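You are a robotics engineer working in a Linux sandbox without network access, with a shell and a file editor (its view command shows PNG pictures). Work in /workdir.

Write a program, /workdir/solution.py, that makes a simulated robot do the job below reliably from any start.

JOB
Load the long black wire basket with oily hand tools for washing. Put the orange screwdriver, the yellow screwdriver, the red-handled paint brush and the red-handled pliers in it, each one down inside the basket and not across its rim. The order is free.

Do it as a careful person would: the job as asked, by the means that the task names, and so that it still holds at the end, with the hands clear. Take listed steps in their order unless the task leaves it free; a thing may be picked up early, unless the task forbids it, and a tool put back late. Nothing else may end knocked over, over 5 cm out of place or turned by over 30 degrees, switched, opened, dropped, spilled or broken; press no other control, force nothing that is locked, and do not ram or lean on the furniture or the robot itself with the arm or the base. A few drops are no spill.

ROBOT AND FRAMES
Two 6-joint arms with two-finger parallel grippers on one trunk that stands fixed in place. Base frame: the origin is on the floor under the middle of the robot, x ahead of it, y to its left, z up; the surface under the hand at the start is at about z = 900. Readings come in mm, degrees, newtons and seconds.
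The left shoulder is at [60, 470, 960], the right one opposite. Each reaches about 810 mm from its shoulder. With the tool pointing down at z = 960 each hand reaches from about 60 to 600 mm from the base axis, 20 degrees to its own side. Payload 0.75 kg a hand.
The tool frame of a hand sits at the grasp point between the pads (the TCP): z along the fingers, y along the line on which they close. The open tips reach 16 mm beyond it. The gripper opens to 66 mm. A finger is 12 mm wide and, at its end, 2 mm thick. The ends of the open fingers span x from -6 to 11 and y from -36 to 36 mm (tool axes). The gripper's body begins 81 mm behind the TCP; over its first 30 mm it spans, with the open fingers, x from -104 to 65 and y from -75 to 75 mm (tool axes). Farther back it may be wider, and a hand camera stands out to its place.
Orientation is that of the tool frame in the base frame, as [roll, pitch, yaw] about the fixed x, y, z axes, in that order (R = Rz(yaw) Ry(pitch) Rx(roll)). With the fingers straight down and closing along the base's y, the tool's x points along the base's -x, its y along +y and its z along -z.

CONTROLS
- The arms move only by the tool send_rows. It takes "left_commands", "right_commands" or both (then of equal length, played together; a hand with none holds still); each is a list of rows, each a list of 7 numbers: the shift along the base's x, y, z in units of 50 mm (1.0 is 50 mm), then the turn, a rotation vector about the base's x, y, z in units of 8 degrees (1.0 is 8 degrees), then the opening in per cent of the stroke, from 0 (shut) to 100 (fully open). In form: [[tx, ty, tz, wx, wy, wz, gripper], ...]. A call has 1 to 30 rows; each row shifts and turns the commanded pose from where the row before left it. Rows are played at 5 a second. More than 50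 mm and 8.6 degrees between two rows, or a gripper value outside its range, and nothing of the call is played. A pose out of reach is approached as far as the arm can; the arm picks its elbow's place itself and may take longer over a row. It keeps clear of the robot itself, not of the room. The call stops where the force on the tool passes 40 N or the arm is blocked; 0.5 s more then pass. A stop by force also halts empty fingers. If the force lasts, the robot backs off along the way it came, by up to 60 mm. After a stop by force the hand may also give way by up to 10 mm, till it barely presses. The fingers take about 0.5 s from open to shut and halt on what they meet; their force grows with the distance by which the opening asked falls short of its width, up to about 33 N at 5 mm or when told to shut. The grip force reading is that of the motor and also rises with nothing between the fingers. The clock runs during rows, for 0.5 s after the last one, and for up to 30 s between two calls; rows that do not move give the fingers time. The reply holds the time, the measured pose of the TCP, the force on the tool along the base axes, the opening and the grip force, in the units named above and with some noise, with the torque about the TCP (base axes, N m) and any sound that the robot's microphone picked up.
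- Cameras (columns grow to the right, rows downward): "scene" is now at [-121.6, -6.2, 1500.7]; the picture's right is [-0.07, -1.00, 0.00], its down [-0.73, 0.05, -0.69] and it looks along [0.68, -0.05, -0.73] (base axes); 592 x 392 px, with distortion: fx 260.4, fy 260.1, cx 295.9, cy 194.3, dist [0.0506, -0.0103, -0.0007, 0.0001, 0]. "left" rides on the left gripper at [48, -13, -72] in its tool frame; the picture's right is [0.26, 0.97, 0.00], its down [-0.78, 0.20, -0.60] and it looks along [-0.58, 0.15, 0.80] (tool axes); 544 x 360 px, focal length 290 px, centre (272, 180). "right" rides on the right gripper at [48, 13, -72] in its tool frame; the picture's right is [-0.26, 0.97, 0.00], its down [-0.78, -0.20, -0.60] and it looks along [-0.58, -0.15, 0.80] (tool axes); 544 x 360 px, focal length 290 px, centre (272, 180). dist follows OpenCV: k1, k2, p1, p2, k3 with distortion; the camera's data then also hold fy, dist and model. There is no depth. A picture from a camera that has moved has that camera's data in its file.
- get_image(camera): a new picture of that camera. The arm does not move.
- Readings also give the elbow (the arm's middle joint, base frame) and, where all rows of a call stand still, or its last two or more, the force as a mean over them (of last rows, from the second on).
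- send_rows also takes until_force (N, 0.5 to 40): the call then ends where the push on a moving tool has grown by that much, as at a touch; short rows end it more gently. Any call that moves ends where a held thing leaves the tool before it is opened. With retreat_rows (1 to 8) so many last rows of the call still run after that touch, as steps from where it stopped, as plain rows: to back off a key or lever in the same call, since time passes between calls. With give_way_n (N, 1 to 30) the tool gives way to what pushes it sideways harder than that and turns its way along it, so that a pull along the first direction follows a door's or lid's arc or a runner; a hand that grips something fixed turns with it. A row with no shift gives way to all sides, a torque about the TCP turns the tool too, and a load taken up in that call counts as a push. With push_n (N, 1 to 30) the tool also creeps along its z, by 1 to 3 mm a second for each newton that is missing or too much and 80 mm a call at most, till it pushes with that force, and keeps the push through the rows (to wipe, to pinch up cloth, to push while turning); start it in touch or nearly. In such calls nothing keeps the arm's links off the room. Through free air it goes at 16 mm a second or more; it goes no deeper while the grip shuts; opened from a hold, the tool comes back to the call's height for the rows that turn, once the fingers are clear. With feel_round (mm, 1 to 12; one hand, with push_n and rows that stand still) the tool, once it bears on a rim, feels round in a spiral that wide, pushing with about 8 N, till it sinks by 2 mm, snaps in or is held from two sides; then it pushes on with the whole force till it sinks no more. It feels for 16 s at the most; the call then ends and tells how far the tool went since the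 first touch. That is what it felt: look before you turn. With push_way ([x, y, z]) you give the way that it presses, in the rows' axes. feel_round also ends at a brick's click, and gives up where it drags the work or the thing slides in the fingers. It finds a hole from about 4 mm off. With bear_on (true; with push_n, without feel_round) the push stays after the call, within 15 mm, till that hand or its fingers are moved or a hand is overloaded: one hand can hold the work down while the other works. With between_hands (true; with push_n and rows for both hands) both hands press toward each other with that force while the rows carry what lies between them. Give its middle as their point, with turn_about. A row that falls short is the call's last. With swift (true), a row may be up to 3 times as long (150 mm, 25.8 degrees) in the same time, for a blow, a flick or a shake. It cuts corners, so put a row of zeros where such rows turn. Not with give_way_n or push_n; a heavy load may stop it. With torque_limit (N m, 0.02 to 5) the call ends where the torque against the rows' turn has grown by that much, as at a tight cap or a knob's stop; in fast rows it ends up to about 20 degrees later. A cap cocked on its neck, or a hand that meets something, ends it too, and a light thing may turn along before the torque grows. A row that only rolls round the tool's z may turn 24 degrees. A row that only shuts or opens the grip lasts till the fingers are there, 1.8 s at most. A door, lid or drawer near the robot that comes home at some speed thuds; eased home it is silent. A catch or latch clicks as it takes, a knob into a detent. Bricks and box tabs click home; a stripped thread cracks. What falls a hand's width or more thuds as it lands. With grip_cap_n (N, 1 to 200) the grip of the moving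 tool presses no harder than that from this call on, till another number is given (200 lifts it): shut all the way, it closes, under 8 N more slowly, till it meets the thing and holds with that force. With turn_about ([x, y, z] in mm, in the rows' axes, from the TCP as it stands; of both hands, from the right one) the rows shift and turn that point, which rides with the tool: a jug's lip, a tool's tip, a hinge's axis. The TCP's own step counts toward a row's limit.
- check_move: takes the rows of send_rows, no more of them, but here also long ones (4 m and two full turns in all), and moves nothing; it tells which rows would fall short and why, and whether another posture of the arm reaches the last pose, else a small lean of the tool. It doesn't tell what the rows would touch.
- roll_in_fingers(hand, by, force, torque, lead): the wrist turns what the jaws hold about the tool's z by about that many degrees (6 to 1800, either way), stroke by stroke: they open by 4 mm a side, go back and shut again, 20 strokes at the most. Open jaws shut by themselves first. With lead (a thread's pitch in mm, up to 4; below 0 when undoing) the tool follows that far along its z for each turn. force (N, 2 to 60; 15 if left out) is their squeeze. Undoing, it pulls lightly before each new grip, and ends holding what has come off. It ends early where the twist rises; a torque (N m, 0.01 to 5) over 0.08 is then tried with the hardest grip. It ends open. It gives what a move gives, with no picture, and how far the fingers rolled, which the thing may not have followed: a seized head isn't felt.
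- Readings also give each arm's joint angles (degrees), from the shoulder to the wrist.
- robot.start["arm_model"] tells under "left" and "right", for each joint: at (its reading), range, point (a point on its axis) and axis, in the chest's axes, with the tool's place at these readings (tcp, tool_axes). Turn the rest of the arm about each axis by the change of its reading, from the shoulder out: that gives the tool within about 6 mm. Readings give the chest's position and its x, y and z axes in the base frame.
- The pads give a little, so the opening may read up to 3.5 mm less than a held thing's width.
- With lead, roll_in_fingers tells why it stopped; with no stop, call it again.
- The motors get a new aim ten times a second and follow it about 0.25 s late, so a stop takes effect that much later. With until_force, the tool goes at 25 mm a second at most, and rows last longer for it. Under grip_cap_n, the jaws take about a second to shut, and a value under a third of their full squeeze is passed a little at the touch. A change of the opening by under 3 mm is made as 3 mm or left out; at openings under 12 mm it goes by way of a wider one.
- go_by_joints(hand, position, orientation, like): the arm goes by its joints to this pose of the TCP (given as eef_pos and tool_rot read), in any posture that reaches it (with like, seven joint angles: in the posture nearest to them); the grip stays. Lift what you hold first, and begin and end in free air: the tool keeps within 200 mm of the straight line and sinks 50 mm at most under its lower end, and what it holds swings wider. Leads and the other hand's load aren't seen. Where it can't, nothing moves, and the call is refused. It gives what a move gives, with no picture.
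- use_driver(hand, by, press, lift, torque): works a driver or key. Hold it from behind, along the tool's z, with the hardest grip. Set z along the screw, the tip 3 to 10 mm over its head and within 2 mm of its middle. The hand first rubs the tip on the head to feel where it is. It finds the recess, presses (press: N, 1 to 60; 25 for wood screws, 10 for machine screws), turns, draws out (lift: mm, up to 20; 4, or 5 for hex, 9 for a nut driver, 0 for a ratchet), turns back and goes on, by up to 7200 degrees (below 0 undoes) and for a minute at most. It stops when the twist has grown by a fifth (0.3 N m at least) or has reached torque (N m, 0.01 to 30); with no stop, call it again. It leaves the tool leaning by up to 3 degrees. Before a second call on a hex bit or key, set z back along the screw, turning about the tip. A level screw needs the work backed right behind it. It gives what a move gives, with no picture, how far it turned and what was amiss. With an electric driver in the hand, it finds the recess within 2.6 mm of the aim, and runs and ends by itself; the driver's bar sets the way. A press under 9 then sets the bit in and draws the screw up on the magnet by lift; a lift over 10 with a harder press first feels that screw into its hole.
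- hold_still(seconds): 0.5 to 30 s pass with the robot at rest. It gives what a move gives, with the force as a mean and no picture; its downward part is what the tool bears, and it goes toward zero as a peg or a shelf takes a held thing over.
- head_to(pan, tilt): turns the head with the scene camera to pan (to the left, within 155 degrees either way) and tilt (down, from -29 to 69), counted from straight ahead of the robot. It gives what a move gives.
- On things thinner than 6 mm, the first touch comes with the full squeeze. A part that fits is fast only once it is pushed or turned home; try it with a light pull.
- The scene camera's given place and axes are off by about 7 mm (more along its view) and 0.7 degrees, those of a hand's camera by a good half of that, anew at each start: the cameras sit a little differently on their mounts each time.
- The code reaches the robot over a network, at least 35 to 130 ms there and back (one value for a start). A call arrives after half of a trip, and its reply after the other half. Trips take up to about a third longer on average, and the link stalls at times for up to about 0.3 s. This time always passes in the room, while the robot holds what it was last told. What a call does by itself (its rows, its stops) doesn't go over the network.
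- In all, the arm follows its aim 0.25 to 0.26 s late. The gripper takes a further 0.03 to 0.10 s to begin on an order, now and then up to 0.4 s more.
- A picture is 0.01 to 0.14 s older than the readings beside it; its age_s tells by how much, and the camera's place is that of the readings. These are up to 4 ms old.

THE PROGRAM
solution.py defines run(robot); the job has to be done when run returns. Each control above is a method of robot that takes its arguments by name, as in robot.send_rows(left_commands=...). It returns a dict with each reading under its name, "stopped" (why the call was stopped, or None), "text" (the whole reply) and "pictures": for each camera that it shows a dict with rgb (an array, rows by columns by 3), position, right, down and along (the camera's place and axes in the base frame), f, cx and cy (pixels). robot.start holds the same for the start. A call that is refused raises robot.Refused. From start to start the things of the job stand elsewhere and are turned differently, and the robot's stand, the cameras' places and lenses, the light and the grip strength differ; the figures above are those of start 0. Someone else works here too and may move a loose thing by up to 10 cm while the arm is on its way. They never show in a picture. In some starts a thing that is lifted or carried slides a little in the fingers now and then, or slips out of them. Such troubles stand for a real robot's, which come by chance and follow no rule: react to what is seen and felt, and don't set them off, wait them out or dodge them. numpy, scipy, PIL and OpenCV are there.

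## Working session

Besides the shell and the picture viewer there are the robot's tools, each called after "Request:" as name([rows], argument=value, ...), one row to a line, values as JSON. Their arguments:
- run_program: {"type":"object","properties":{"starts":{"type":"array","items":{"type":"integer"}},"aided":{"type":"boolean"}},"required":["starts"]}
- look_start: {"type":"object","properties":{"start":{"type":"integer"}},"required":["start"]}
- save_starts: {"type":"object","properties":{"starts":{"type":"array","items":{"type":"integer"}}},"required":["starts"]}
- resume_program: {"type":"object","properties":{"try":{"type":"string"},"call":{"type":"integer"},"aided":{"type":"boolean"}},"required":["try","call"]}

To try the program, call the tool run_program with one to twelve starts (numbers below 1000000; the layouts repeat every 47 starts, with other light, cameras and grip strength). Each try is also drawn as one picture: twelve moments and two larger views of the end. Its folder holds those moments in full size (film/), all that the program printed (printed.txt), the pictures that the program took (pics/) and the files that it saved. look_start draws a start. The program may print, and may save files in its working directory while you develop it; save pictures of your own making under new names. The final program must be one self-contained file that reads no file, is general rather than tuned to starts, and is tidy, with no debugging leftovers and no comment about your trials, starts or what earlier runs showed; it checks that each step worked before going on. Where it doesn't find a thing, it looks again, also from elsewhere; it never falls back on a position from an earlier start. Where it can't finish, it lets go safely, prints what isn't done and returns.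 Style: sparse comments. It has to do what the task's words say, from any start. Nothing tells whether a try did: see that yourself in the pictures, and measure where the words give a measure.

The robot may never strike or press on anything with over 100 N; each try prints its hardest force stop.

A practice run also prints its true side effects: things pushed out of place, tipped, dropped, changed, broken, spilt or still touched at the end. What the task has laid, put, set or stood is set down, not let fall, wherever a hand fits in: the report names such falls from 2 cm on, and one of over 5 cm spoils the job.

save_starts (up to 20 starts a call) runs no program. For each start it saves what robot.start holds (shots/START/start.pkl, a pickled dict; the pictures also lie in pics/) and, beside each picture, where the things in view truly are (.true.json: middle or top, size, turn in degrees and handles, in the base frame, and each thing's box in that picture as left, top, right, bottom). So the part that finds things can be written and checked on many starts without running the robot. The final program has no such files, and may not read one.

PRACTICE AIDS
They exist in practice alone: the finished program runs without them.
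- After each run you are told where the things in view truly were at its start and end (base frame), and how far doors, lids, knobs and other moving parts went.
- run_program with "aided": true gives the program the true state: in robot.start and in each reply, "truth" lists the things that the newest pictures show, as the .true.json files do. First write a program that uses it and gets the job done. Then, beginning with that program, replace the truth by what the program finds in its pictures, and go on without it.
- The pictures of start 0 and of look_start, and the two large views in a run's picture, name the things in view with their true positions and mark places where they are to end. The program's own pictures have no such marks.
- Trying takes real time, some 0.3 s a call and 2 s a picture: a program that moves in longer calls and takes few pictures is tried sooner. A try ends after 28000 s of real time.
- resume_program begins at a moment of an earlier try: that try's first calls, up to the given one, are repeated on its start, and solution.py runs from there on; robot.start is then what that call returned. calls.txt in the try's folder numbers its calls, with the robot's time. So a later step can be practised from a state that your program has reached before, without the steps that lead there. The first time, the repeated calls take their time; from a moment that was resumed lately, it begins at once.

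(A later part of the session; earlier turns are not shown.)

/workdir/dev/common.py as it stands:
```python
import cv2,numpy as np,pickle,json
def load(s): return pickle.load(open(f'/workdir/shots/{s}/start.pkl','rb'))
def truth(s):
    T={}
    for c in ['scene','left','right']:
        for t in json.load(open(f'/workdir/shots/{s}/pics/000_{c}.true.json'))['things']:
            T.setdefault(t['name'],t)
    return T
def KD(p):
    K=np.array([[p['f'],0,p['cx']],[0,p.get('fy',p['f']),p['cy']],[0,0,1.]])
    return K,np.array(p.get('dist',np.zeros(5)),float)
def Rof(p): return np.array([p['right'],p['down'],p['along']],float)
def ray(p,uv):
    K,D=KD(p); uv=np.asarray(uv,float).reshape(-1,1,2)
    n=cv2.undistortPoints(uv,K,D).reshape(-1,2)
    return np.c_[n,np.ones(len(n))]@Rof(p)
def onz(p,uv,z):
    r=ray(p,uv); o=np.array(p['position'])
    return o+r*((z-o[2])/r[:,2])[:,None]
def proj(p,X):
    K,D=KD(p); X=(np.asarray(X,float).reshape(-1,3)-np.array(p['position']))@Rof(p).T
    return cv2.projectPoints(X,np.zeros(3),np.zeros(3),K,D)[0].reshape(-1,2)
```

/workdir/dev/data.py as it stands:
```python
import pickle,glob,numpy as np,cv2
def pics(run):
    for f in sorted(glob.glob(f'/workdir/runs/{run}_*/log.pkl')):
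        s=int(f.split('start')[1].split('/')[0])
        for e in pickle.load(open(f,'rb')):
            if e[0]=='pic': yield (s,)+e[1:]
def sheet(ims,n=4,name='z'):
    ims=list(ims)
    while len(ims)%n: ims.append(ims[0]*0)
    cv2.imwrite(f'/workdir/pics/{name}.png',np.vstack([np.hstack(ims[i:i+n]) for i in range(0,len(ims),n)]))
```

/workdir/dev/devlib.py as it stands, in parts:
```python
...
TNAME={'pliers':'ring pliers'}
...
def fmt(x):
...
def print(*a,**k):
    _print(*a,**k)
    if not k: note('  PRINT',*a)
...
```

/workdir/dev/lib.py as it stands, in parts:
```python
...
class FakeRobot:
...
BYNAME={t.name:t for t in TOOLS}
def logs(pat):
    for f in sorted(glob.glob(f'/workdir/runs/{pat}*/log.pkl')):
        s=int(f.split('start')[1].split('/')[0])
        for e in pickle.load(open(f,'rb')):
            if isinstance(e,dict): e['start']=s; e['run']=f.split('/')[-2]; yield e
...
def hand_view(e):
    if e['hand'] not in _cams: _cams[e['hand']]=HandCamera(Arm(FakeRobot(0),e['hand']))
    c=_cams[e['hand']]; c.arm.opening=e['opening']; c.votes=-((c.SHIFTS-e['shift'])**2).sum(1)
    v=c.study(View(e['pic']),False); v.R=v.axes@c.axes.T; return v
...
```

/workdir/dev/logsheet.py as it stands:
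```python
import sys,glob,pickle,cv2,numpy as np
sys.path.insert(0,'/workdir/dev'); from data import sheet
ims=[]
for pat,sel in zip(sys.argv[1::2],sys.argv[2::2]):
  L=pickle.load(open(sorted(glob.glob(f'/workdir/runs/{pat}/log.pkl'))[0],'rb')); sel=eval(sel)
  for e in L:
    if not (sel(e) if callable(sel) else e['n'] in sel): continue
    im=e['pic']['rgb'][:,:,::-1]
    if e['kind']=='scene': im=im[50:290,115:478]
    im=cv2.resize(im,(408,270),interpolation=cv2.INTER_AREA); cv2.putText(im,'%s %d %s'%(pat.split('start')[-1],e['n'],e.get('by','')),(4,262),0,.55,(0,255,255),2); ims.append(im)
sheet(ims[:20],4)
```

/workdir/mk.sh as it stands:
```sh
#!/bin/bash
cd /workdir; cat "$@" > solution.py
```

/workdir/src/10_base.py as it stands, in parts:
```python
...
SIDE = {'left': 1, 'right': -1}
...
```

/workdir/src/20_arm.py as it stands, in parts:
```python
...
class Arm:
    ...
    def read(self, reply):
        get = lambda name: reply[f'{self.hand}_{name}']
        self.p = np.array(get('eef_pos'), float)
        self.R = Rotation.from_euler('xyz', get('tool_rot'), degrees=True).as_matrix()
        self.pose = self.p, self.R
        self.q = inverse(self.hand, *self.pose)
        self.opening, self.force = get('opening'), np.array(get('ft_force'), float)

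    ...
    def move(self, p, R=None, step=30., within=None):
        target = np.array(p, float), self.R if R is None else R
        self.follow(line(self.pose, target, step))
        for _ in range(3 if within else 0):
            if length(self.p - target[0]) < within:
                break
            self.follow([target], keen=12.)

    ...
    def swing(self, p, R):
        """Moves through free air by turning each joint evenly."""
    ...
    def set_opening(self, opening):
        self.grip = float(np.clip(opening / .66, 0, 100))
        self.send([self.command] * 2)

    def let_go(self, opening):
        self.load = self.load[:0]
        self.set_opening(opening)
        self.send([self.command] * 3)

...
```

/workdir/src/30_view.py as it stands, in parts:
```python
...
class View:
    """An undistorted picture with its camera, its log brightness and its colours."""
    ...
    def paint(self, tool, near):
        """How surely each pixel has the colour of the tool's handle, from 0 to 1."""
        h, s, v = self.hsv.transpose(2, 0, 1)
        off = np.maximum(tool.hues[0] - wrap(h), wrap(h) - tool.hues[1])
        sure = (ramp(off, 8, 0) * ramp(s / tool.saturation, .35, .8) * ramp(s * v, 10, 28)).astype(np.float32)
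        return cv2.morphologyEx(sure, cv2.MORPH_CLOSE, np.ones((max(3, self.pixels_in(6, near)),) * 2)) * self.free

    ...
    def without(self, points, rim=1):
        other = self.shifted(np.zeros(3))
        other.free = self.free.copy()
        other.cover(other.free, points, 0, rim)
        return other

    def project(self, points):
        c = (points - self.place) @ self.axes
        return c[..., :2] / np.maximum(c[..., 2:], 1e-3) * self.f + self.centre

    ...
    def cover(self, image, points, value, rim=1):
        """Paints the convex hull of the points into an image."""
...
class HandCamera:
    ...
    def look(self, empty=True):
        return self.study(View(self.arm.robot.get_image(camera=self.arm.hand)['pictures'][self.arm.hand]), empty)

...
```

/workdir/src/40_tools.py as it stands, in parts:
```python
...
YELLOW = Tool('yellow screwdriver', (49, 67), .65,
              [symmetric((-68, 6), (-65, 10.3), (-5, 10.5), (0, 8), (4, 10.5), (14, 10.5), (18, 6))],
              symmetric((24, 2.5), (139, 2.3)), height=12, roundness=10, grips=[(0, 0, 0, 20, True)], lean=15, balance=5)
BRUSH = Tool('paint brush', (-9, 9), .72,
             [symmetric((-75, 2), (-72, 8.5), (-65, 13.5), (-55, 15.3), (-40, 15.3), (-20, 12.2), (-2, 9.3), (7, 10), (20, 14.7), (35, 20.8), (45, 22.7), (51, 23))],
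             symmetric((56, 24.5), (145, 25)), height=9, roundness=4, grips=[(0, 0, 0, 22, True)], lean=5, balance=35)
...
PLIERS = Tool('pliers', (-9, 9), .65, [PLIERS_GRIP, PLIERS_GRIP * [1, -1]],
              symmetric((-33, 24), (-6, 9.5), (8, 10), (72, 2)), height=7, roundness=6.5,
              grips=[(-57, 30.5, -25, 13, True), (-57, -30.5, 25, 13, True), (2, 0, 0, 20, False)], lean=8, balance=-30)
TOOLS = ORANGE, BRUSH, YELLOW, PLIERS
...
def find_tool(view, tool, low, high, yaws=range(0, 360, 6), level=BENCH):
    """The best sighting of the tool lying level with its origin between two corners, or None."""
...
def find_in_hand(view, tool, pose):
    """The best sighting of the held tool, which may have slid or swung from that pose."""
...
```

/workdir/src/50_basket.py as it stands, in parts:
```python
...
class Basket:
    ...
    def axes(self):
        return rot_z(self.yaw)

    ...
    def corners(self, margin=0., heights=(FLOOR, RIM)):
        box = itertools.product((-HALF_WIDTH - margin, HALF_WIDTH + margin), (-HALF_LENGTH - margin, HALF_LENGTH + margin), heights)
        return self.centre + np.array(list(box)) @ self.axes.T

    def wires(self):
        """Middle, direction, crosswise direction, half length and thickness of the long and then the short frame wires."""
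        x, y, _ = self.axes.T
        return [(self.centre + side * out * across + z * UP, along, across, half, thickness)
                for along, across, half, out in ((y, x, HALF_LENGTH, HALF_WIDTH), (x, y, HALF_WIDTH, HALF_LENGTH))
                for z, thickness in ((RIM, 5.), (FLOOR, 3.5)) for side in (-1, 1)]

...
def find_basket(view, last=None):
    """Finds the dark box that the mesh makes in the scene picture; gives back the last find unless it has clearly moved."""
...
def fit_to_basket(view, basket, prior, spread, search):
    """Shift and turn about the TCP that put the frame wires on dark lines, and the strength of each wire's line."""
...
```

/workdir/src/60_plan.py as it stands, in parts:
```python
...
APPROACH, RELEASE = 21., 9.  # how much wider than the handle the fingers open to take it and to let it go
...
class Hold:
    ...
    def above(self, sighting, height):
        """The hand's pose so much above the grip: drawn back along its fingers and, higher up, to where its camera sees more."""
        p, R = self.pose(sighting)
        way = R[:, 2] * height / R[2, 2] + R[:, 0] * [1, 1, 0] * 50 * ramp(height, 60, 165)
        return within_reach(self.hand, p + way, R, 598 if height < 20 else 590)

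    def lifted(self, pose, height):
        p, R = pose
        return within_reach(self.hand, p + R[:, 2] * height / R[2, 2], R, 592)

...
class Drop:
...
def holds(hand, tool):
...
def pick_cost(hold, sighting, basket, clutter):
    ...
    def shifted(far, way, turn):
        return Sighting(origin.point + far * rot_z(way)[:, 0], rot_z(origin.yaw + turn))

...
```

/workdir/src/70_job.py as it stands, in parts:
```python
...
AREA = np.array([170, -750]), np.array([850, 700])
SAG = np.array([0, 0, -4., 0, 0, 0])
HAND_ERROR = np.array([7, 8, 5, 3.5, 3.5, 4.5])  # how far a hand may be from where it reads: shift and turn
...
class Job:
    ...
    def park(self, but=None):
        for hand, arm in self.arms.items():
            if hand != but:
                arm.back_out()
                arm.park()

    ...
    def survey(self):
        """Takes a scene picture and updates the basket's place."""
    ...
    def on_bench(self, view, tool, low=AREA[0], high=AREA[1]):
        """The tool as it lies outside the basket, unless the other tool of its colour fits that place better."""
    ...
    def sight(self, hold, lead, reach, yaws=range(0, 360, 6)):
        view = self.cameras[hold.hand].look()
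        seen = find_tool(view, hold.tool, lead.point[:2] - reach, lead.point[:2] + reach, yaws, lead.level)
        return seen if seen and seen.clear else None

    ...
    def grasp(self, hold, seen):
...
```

View /workdir/pics/z.png

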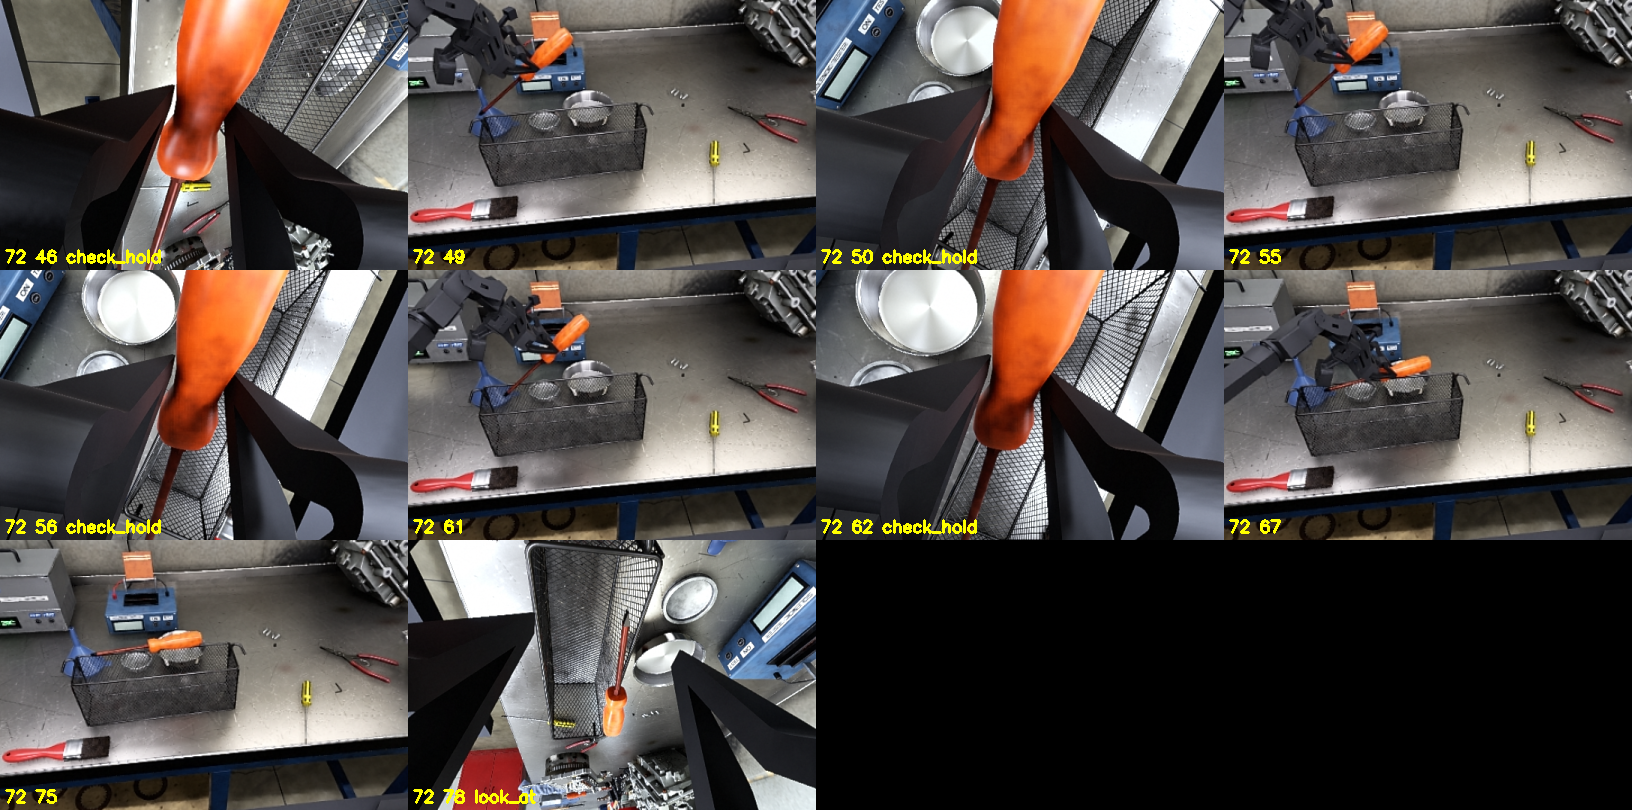

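```bash
cd /workdir && cat > dev/t_fit.py <<'E'
exec(open('/workdir/dev/lib.py').read())
def held_view(e):
    v=hand_view(e)
    if e['by']!='check_hold': return v,None
    tool=BYNAME[e['hold'][0]]; p,R=v.hand; axes=R@e['hold'][2].T
    s=find_in_hand(v,tool,(p-axes@e['hold'][1],axes))
    for shell in tool.shells: v.cover(v.free,s.point+shell@s.axes.T,0,5)
    return v,s
def draw_wires(im,v,b,cols):
    for i,(m,al,ac,h,th) in enumerate(b.wires()):
        X=m+np.linspace(-h,h,40)[:,None]*al; X=X[(X-v.place)@v.axes[:,2]>20]
        if len(X): cv2.polylines(im,[np.rint(v.project(X).clip(-3000,3000)*8).astype(np.int32)],False,cols[(i//2)%2],1,cv2.LINE_AA,3)
if sys.argv[0].endswith('t_fit.py'):
  ims=[]
  for pat,sel in zip(sys.argv[1::2],sys.argv[2::2]):
    for e in logs(pat):
        if e['kind']=='hand' and e['n'] in eval(sel):
            v,s=held_view(e); b=Basket(*e['basket']); im=e['pic']['rgb'][:,:,::-1].copy()
            fix,w=fit_to_basket(v,b,SAG,HAND_ERROR,22); print(e['n'],b.centre,b.yaw,fix,w,v.hand[0],v.place)
            draw_wires(im,v.shifted(SAG[:3]),b,[(0,255,0),(0,255,255)]); draw_wires(im,v.shifted(fix[:3],fix[3:],v.hand[0]),b,[(255,0,0),(255,0,255)])
            ims.append(cv2.resize(im,None,fx=1.5,fy=1.5,interpolation=cv2.INTER_CUBIC))
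  sheet(ims,2)
E
python3 dev/t_fit.py 020_start72 '(50,203,302,6)' 020_start53 '(106,6)'
```

```text
6 [453.5  39.    0. ] 3.45 [-8.6  6.9 -1.2 -2.3 -0.   4.8] [190.9 153.9 117.4 103.3  52.  112.6  47.5   0. ] [ 423.7  237.7 1145.6] [ 407.4  302.1 1206.1]
50 [462.2  31.7   0. ] 3.45 [-18.7  -9.7  -6.3   0.1  -7.7   3.4] [211.7   0.  149.2   0.    0.   18.5   0.   21. ] [ 462.1   85.3 1178.8] [ 448.6   91.2 1267.5]
203 [463.8  30.6   0. ] 3.45 [-16.   -2.9  -3.8  -1.3  -7.6   3.5] [189.8   0.  136.4   0.    0.    0.    0.    7.8] [ 462.3   71.  1171.1] [ 446.    79.6 1259. ]
302 [469.4  32.1   0. ] 3.45 [17.7  0.4 -8.6 -2.   0.3  1.6] [203.7   0.  145.6   0.   22.3   0.    0.    0. ] [ 487.2  -81.2 1123. ] [ 471.1  -90.6 1208.1]
6 [494.5 -82.    0. ] 2.25 [ 9.5 -8.5 -6.9  1.   0.2  3.3] [197.9 180.7 127.4 168.  101.2  43.4   0.   32.9] [ 460.5 -280.4 1185.5] [ 438.8 -336.6 1247.3]
106 [485.1 -72.9   0. ] 2.25 [-14.8  -0.8  -3.   -0.3  -5.    0.9] [78.4  0.  77.3  0.   0.   0.   0.   0. ] [ 484.5  -34.2 1127.9] [ 469.4   -9.  1208.7]
```

View /workdir/pics/z.png

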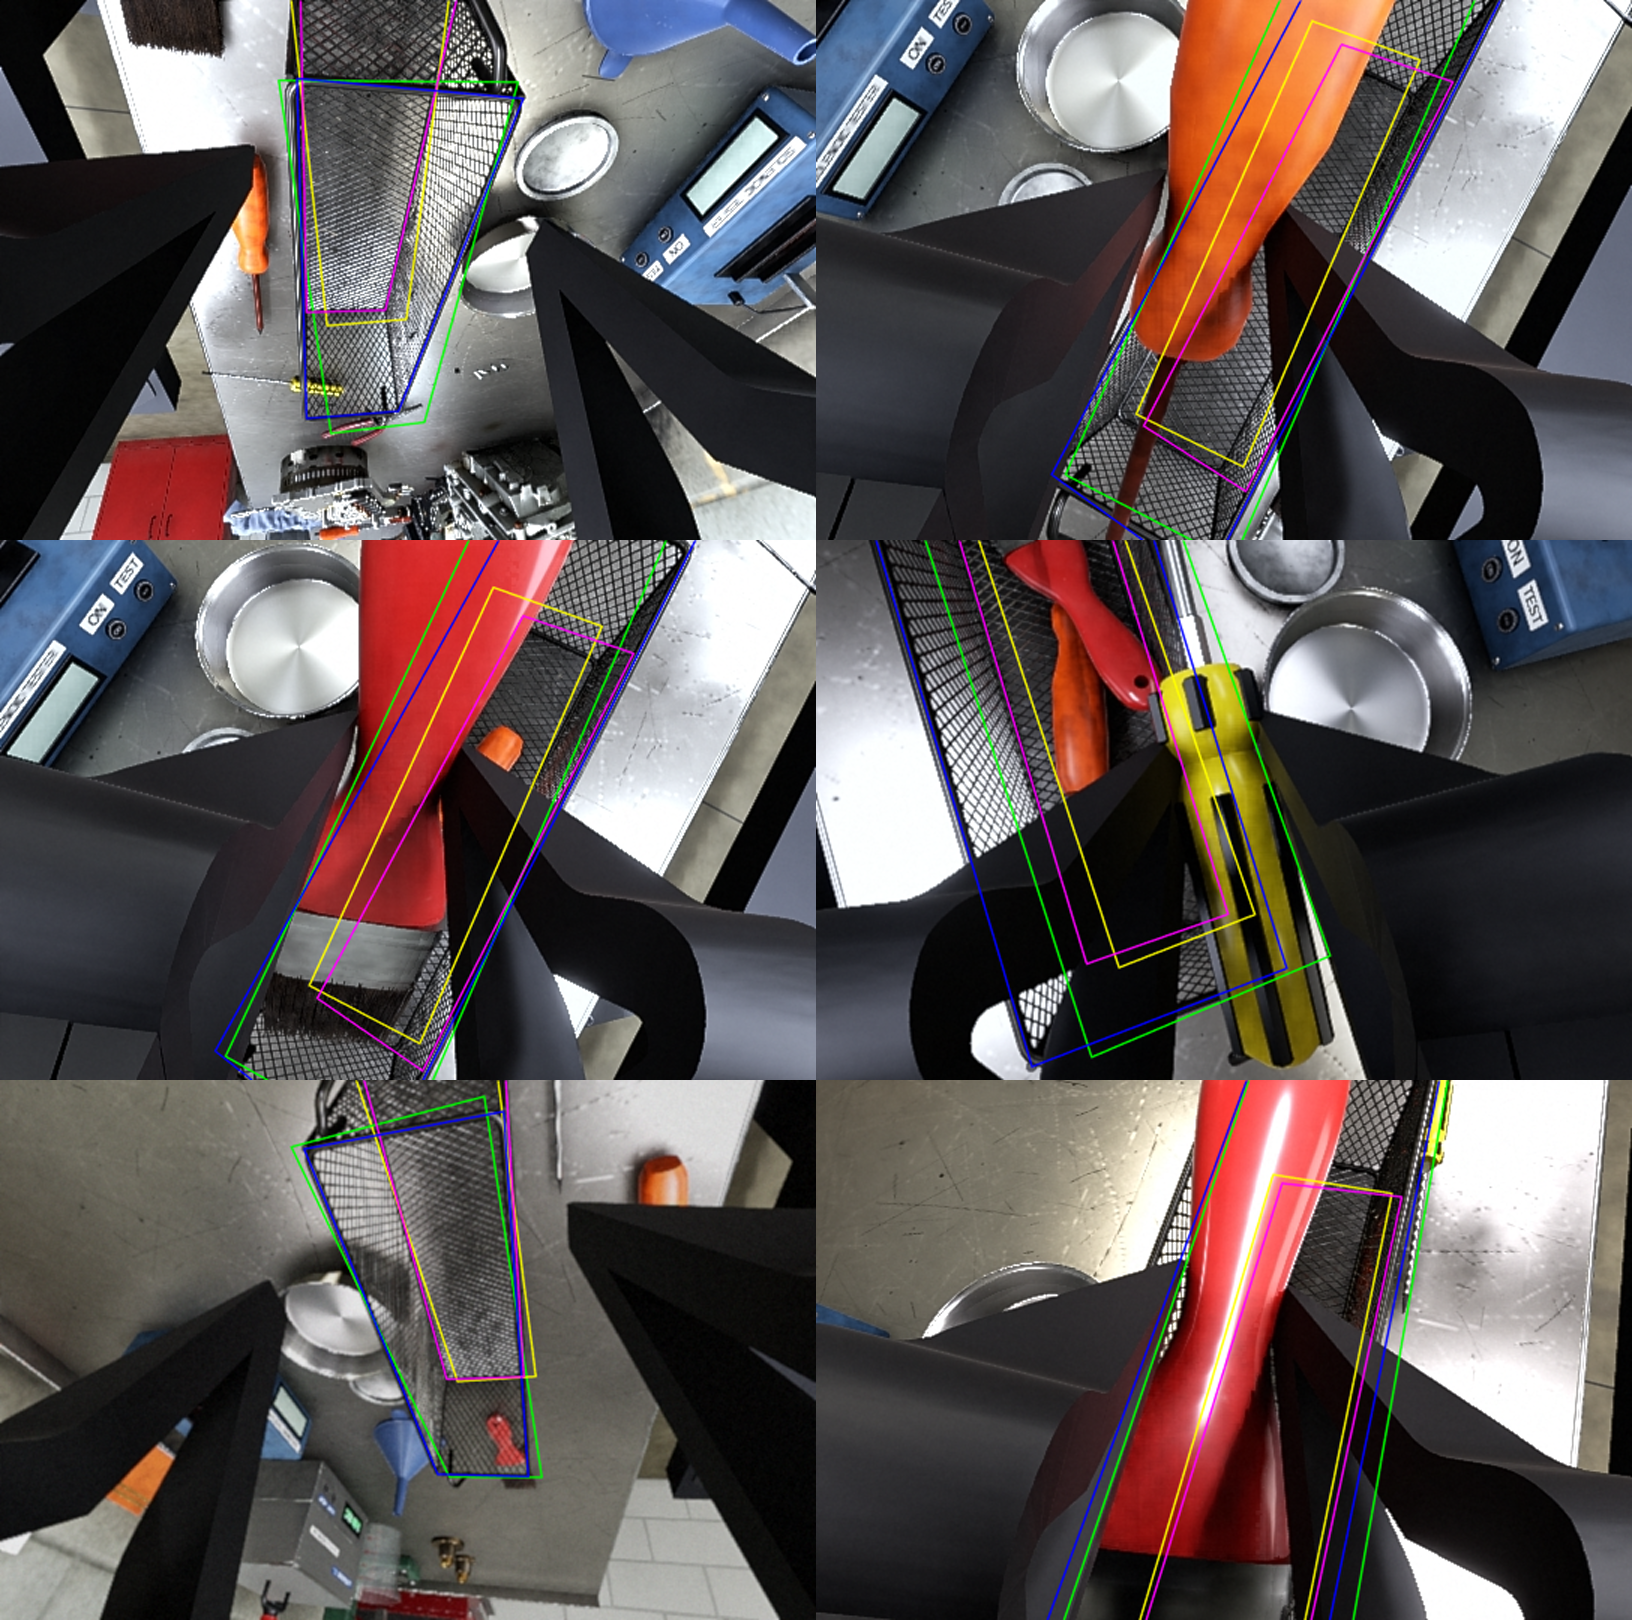

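```bash
cd /workdir && python3 dev/logsheet.py 020_start59 '(332,336,392,396,436,440,444,448,454,460,497,501)' 020_start53 '(232,236)' 020_start75 '(211,215)' 020_start72 '(359,399,407)'; grep -i "grip" runs/020_start59/printed.txt | head -3
```

```text
(no output)
```

View /workdir/pics/z.png

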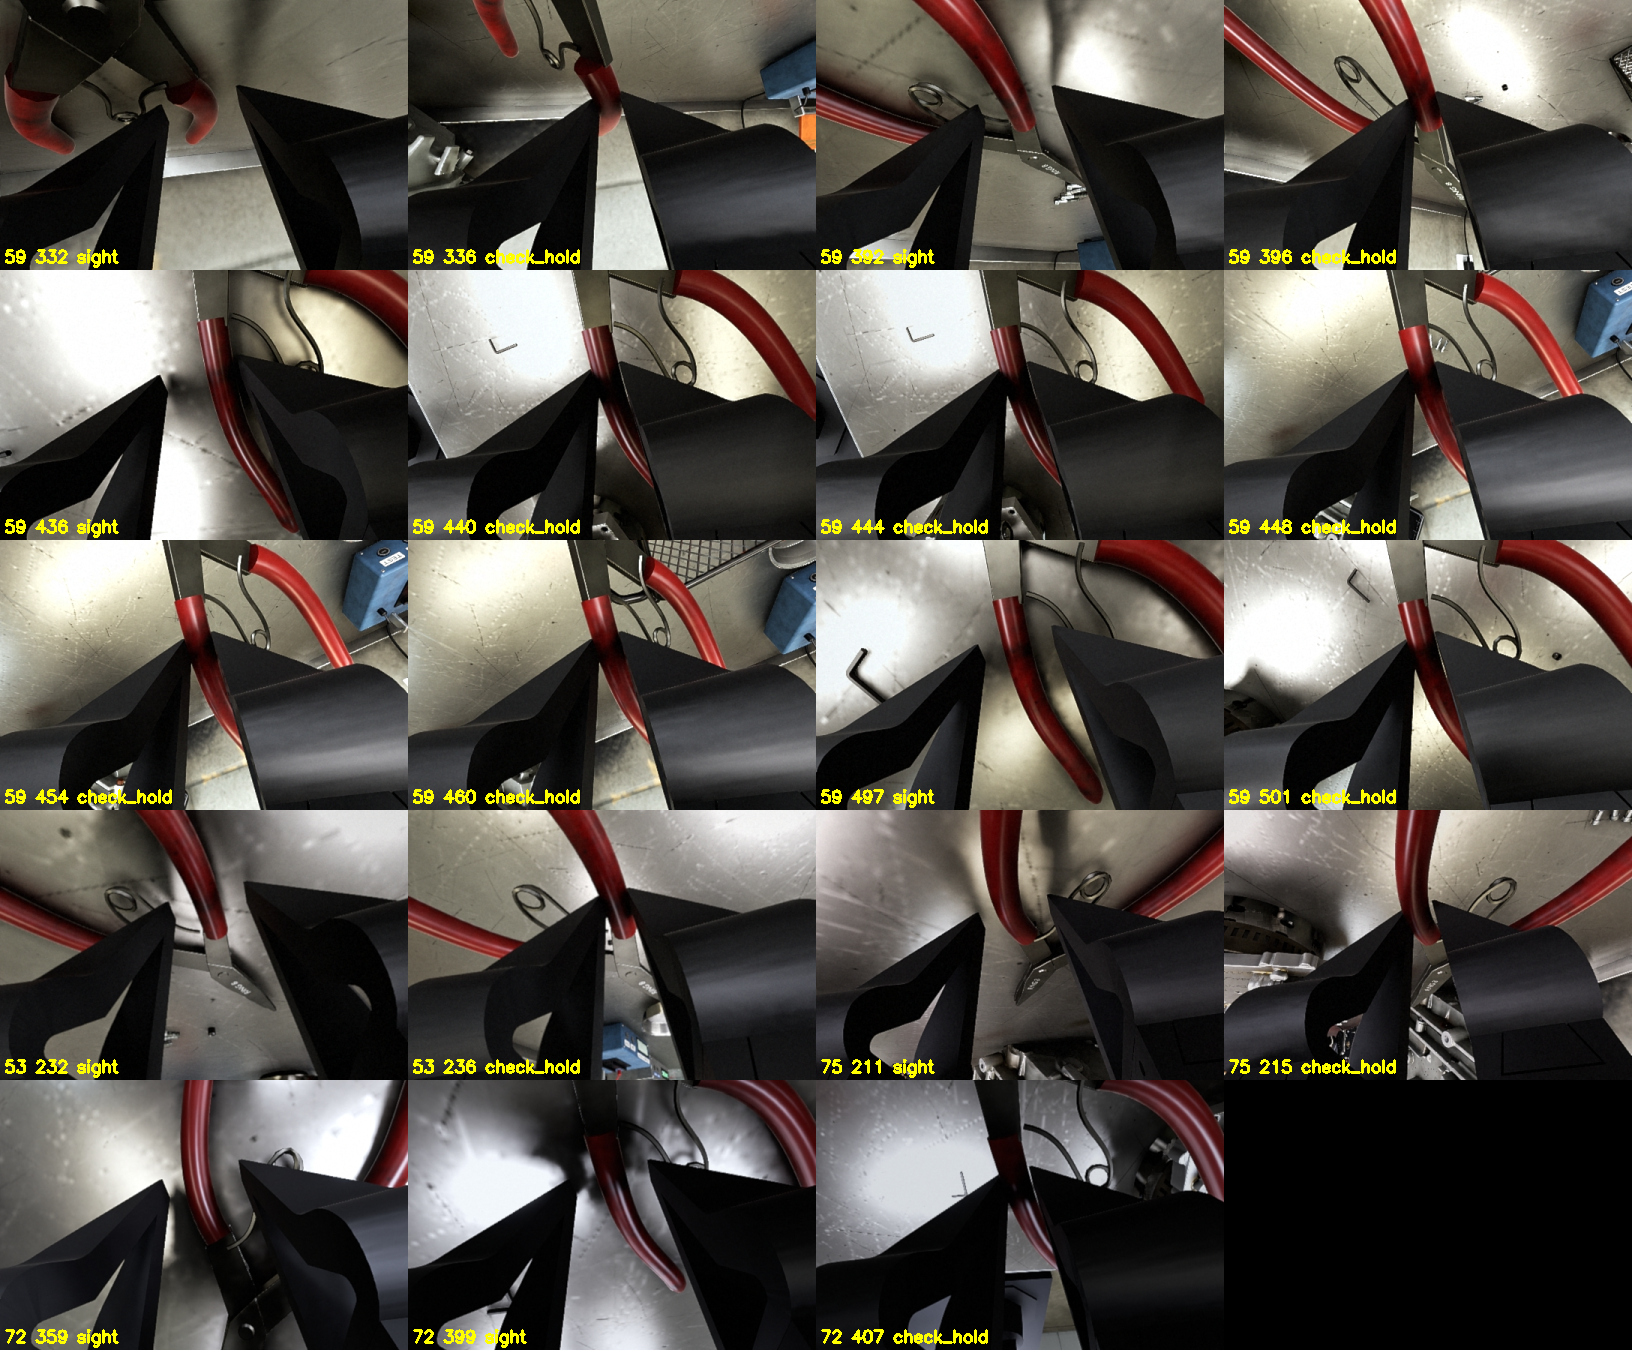

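```bash
cd /workdir && cat > dev/e_margin.py <<'E'

def _run(robot):
    job=Job(robot); job.park(); job.survey(); job.clutter.room=np.full(job.clutter.full.shape,200.)
    for tool,grip,tilt in TRIALS:
      try:
        job.park(); lead=job.on_bench(job.survey(),tool); tool.grips=[(*grip,True)]
        H=[h for hand in SIDE for h in holds(hand,tool) if abs(h.axes[2,1])<.01 and abs(abs(np.degrees(np.arcsin(h.axes[2,0])))-tilt)<2]
        hold=min(H,key=lambda h:pick_cost(h,lead,job.basket,job.clutter)); hold.firm=False
        arm=job.arms[hold.hand]; arm.set_opening(66); arm.swing(*hold.above(lead,165)); seen=job.sight(hold,lead,170)
        seen=job.grasp(hold,seen); low=arm.pose
        arm.move(*hold.lifted(arm.pose,25),step=8); job.cameras[hold.hand].look(False)
        out=[]
        for cap in (200,24,20,17,14,12,10,8,6,5,4,3):
            r=robot.send_rows(**{hold.hand+'_commands':[[0,0,0,0,0,0,0]]*5},grip_cap_n=cap); arm.read(r)
            t=TRUTH[TNAME.get(tool.name,tool.name)]; out.append('%.0f:%d/%d'%(r[hold.hand+'_grip_force'],t['tilt'],t['foot_top_z'][0]))
            if t['foot_top_z'][0]<903: break
        print(tool.name,grip,fmt(hold),'op %.1f'%arm.opening,' '.join(out))
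        robot.send_rows(**{hold.hand+'_commands':[[0,0,0,0,0,0,0]]*2},grip_cap_n=200)
        arm.move(*hold.lifted(low,-14),step=8); arm.let_go(hold.width+APPROACH); arm.move(*hold.lifted(low,130))
      except Trouble as e:
        print(tool.name,grip,'trouble',e); robot.send_rows(**{hold.hand+'_commands':[[0,0,0,0,0,0,60]]*2},grip_cap_n=200); arm.let_go(40); arm.move(arm.p*[1,1,0]+[0,0,1070])
TRIALS=[(PLIERS,(-57,30.5,-25,13),0),(PLIERS,(-46,25,-28,13),0),(PLIERS,(-38,20.5,-30,13),0),(PLIERS,(-28,14.5,-30,12),0),(PLIERS,(-46,-25,28,13),0),(PLIERS,(-46,25,-28,13),33),
        (BRUSH,(0,0,0,22),0),(BRUSH,(10,0,0,24),0),(BRUSH,(70,0,0,45),0),(YELLOW,(0,0,0,20),0),(YELLOW,(-20,0,0,20),0)]
E
./mk.sh src/*.py dev/devlib.py dev/e_margin.py
```

```text
(no output)
```

Request:
run_program(starts=[1], aided=true)

```text
start 1: the program crashed; ended at 12 s after 8 calls; force stops 0; side effects: none; picture: runs/021_start1/film.png
truly, at the start (base frame, mm): orange screwdriver middle [337.0, -116.0, 920.0], turned -95.0 degrees; mesh basket top [454.0, -58.0, 905.0], turned -94.0 degrees; yellow screwdriver middle [331.0, -480.0, 913.0], turned 92.0 degrees; paint brush middle [390.0, 245.0, 908.0], turned -154.0 degrees; ring pliers middle [566.0, -434.0, 906.0], turned -21.0 degrees; hex key middle [454.0, -484.0, 902.0], turned -175.0 degrees; shift solenoid middle [522.0, -710.0, 1011.0], turned -158.0 degrees; shift solenoid middle [536.0, -742.0, 1011.0], turned -158.0 degrees; pliers handle middle [606.0, -464.0, 906.0], turned to -0.0 degrees (shut 0.0, open 24.0); shift solenoid middle [546.0, -770.0, 1011.0], turned -158.0 degrees; clutch drum middle [471.0, -809.0, 940.0], turned -90.0 degrees; valve body middle [504.0, -825.0, 1010.0],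 turned -158.0 degrees
truly, at the end (base frame, mm): orange screwdriver middle [337.0, -116.0, 920.0], turned -95.0 degrees; mesh basket top [454.0, -58.0, 905.0], turned -94.0 degrees; yellow screwdriver middle [331.0, -480.0, 913.0], turned 92.0 degrees; paint brush middle [390.0, 245.0, 908.0], turned -154.0 degrees; ring pliers middle [566.0, -434.0, 906.0], turned -21.0 degrees; shift solenoid middle [522.0, -710.0, 1011.0], turned -158.0 degrees; hex key middle [454.0, -484.0, 902.0], turned -175.0 degrees; shift solenoid middle [536.0, -742.0, 1011.0], turned -158.0 degrees; clutch drum middle [471.0, -809.0, 940.0], turned -90.0 degrees; shift solenoid middle [546.0, -770.0, 1011.0], turned -158.0 degrees; valve body middle [504.0, -825.0, 1010.0], turned -158.0 degrees
truly, parts that move: pliers handle turns from 0 (shut) to 24 (open) degrees: -0 at the start, -0 to -0 on the way, -0 at the end
Traceback (most recent call last):
  File "solution.py", line 1301, in run
    try: _run(SPY)
         ~~~~^^^^^
  File "solution.py", line 1312, in _run
    seen=job.grasp(hold,seen); low=arm.pose
  File "solution.py", line 1270, in g
    r=f(*a,**k); note('%3d %4.0fs'%(SPY.n,SPY.t),name,fmt(r) if r is not None else '-',extra(*a) if extra else ''); return r
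  File "solution.py", line 1061, in grasp
    arm.way_out = hold.above(seen, 165)
                  ~~~~~~~~~~^^^^^^^^^^^
  File "solution.py", line 749, in above
    p, R = self.pose(sighting)
           ~~~~~~~~~^^^^^^^^^^
  File "solution.py", line 744, in pose
    axes = rot_z(sighting.yaw)
                 ^^^^^^^^^^^^
AttributeError: 'NoneType' object has no attribute 'yaw'
```

```bash
cd /workdir && cat runs/021_start1/notes.txt; python3 dev/logsheet.py 021_start1 'lambda e:True'
```

```text
  3 BASKET B([456. -48.] -5.0 0.54) [454.0, -58.0, 905.0]
  7   11s sight - 
```

View /workdir/pics/z.png

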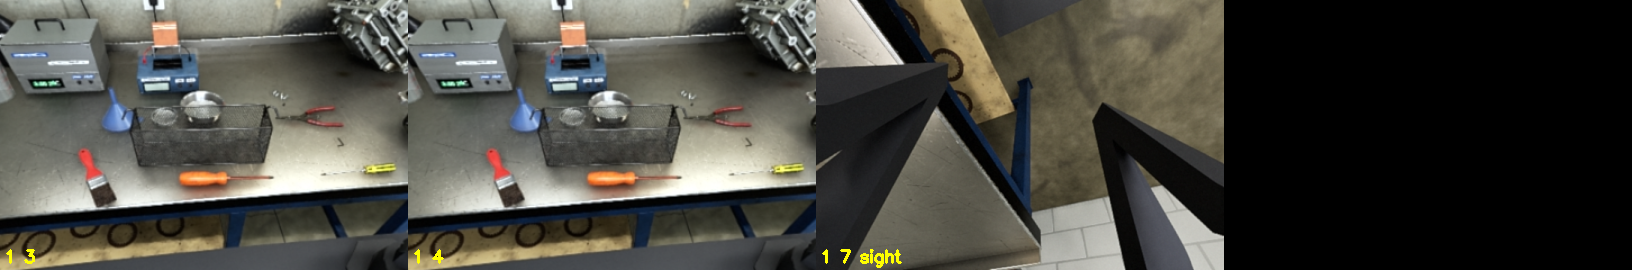

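```bash
cd /workdir && cat > /tmp/a.py <<'E'
exec(open('/workdir/dev/lib.py').read())
R=FakeRobot(1); job=Job(R)
e=[e for e in logs('021_start1') if e['kind']=='scene'][-1]
v=View(e['pic']); v.free=e['free'].astype(np.float32); job.basket=find_basket(v)
for t in TOOLS: print(t.name,job.on_bench(v,t), find_tool(v.without(job.basket.corners(-4)),t,*AREA).score)
p=np.array([560,-390]); print(find_tool(v,PLIERS,p-80,p+80))
im=np.hstack([e['pic']['rgb'][:,:,::-1],np.dstack([(v.paint(PLIERS,np.array([500,0,900]))*200+v.free*50).astype(np.uint8)]*3)])
cv2.imwrite('/workdir/pics/z.png',cv2.resize(im,None,fx=1.4,fy=1.4))
E
python3 /tmp/a.py
```

```text
orange screwdriver Sighting(point=array([340.3, -77.7, 917. ]), axes=array([[-0.1,  1. ,  0. ],
       [-1. , -0.1,  0. ],
       [ 0. , -0. ,  1. ]]), seen=np.float64(1.0), match=np.float64(0.46055636359649954), strain=np.float64(0.011092497959767068), fill=np.float32(0.42743477), score=np.float64(0.8670091887522223), level=900.0) 0.8670091887522223
paint brush Sighting(point=array([416.3, 269.5, 909. ]), axes=array([[-0.9,  0.4, -0. ],
       [-0.4, -0.9, -0. ],
       [-0. , -0. ,  1. ]]), seen=np.float64(1.0), match=np.float64(0.8756738110123393), strain=np.float64(0.022667915484749664), fill=np.float32(0.81845087), score=np.float64(1.512271126355063), level=900.0) 1.512271126355063
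yellow screwdriver Sighting(point=array([ 331.1, -506.8,  912. ]), axes=array([[-0.2, -1. ,  0. ],
       [ 1. , -0.2, -0. ],
       [ 0. , -0. ,  1. ]]), seen=np.float64(1.0), match=np.float64(0.7330841064453125), strain=np.float64(0.023395263039157996), fill=np.float32(0.74214184), score=np.float64(1.1617597736771748), level=900.0) 1.1617597736771748
pliers Sighting(point=array([191.8, 681.7, 907. ]), axes=array([[ 0.2, -1. ,  0. ],
       [ 1. ,  0.2, -0. ],
       [ 0. ,  0. ,  1. ]]), seen=np.float64(0.47560975609756095), match=np.float64(0.9566125136155349), strain=np.float64(0.016258038643065815), fill=np.float32(0.28684482), score=np.float64(0.7742548147970958), level=900.0) 0.7742548147970958
Sighting(point=array([ 578.4, -378. ,  907. ]), axes=array([[ 0., -1., -0.],
       [ 1.,  0.,  0.],
       [-0., -0.,  1.]]), seen=np.float64(1.0), match=np.float64(0.5885841090504716), strain=np.float64(0.03775915521360752), fill=np.float32(0.23354135), score=np.float64(0.6834074541051982), level=900.0)
```

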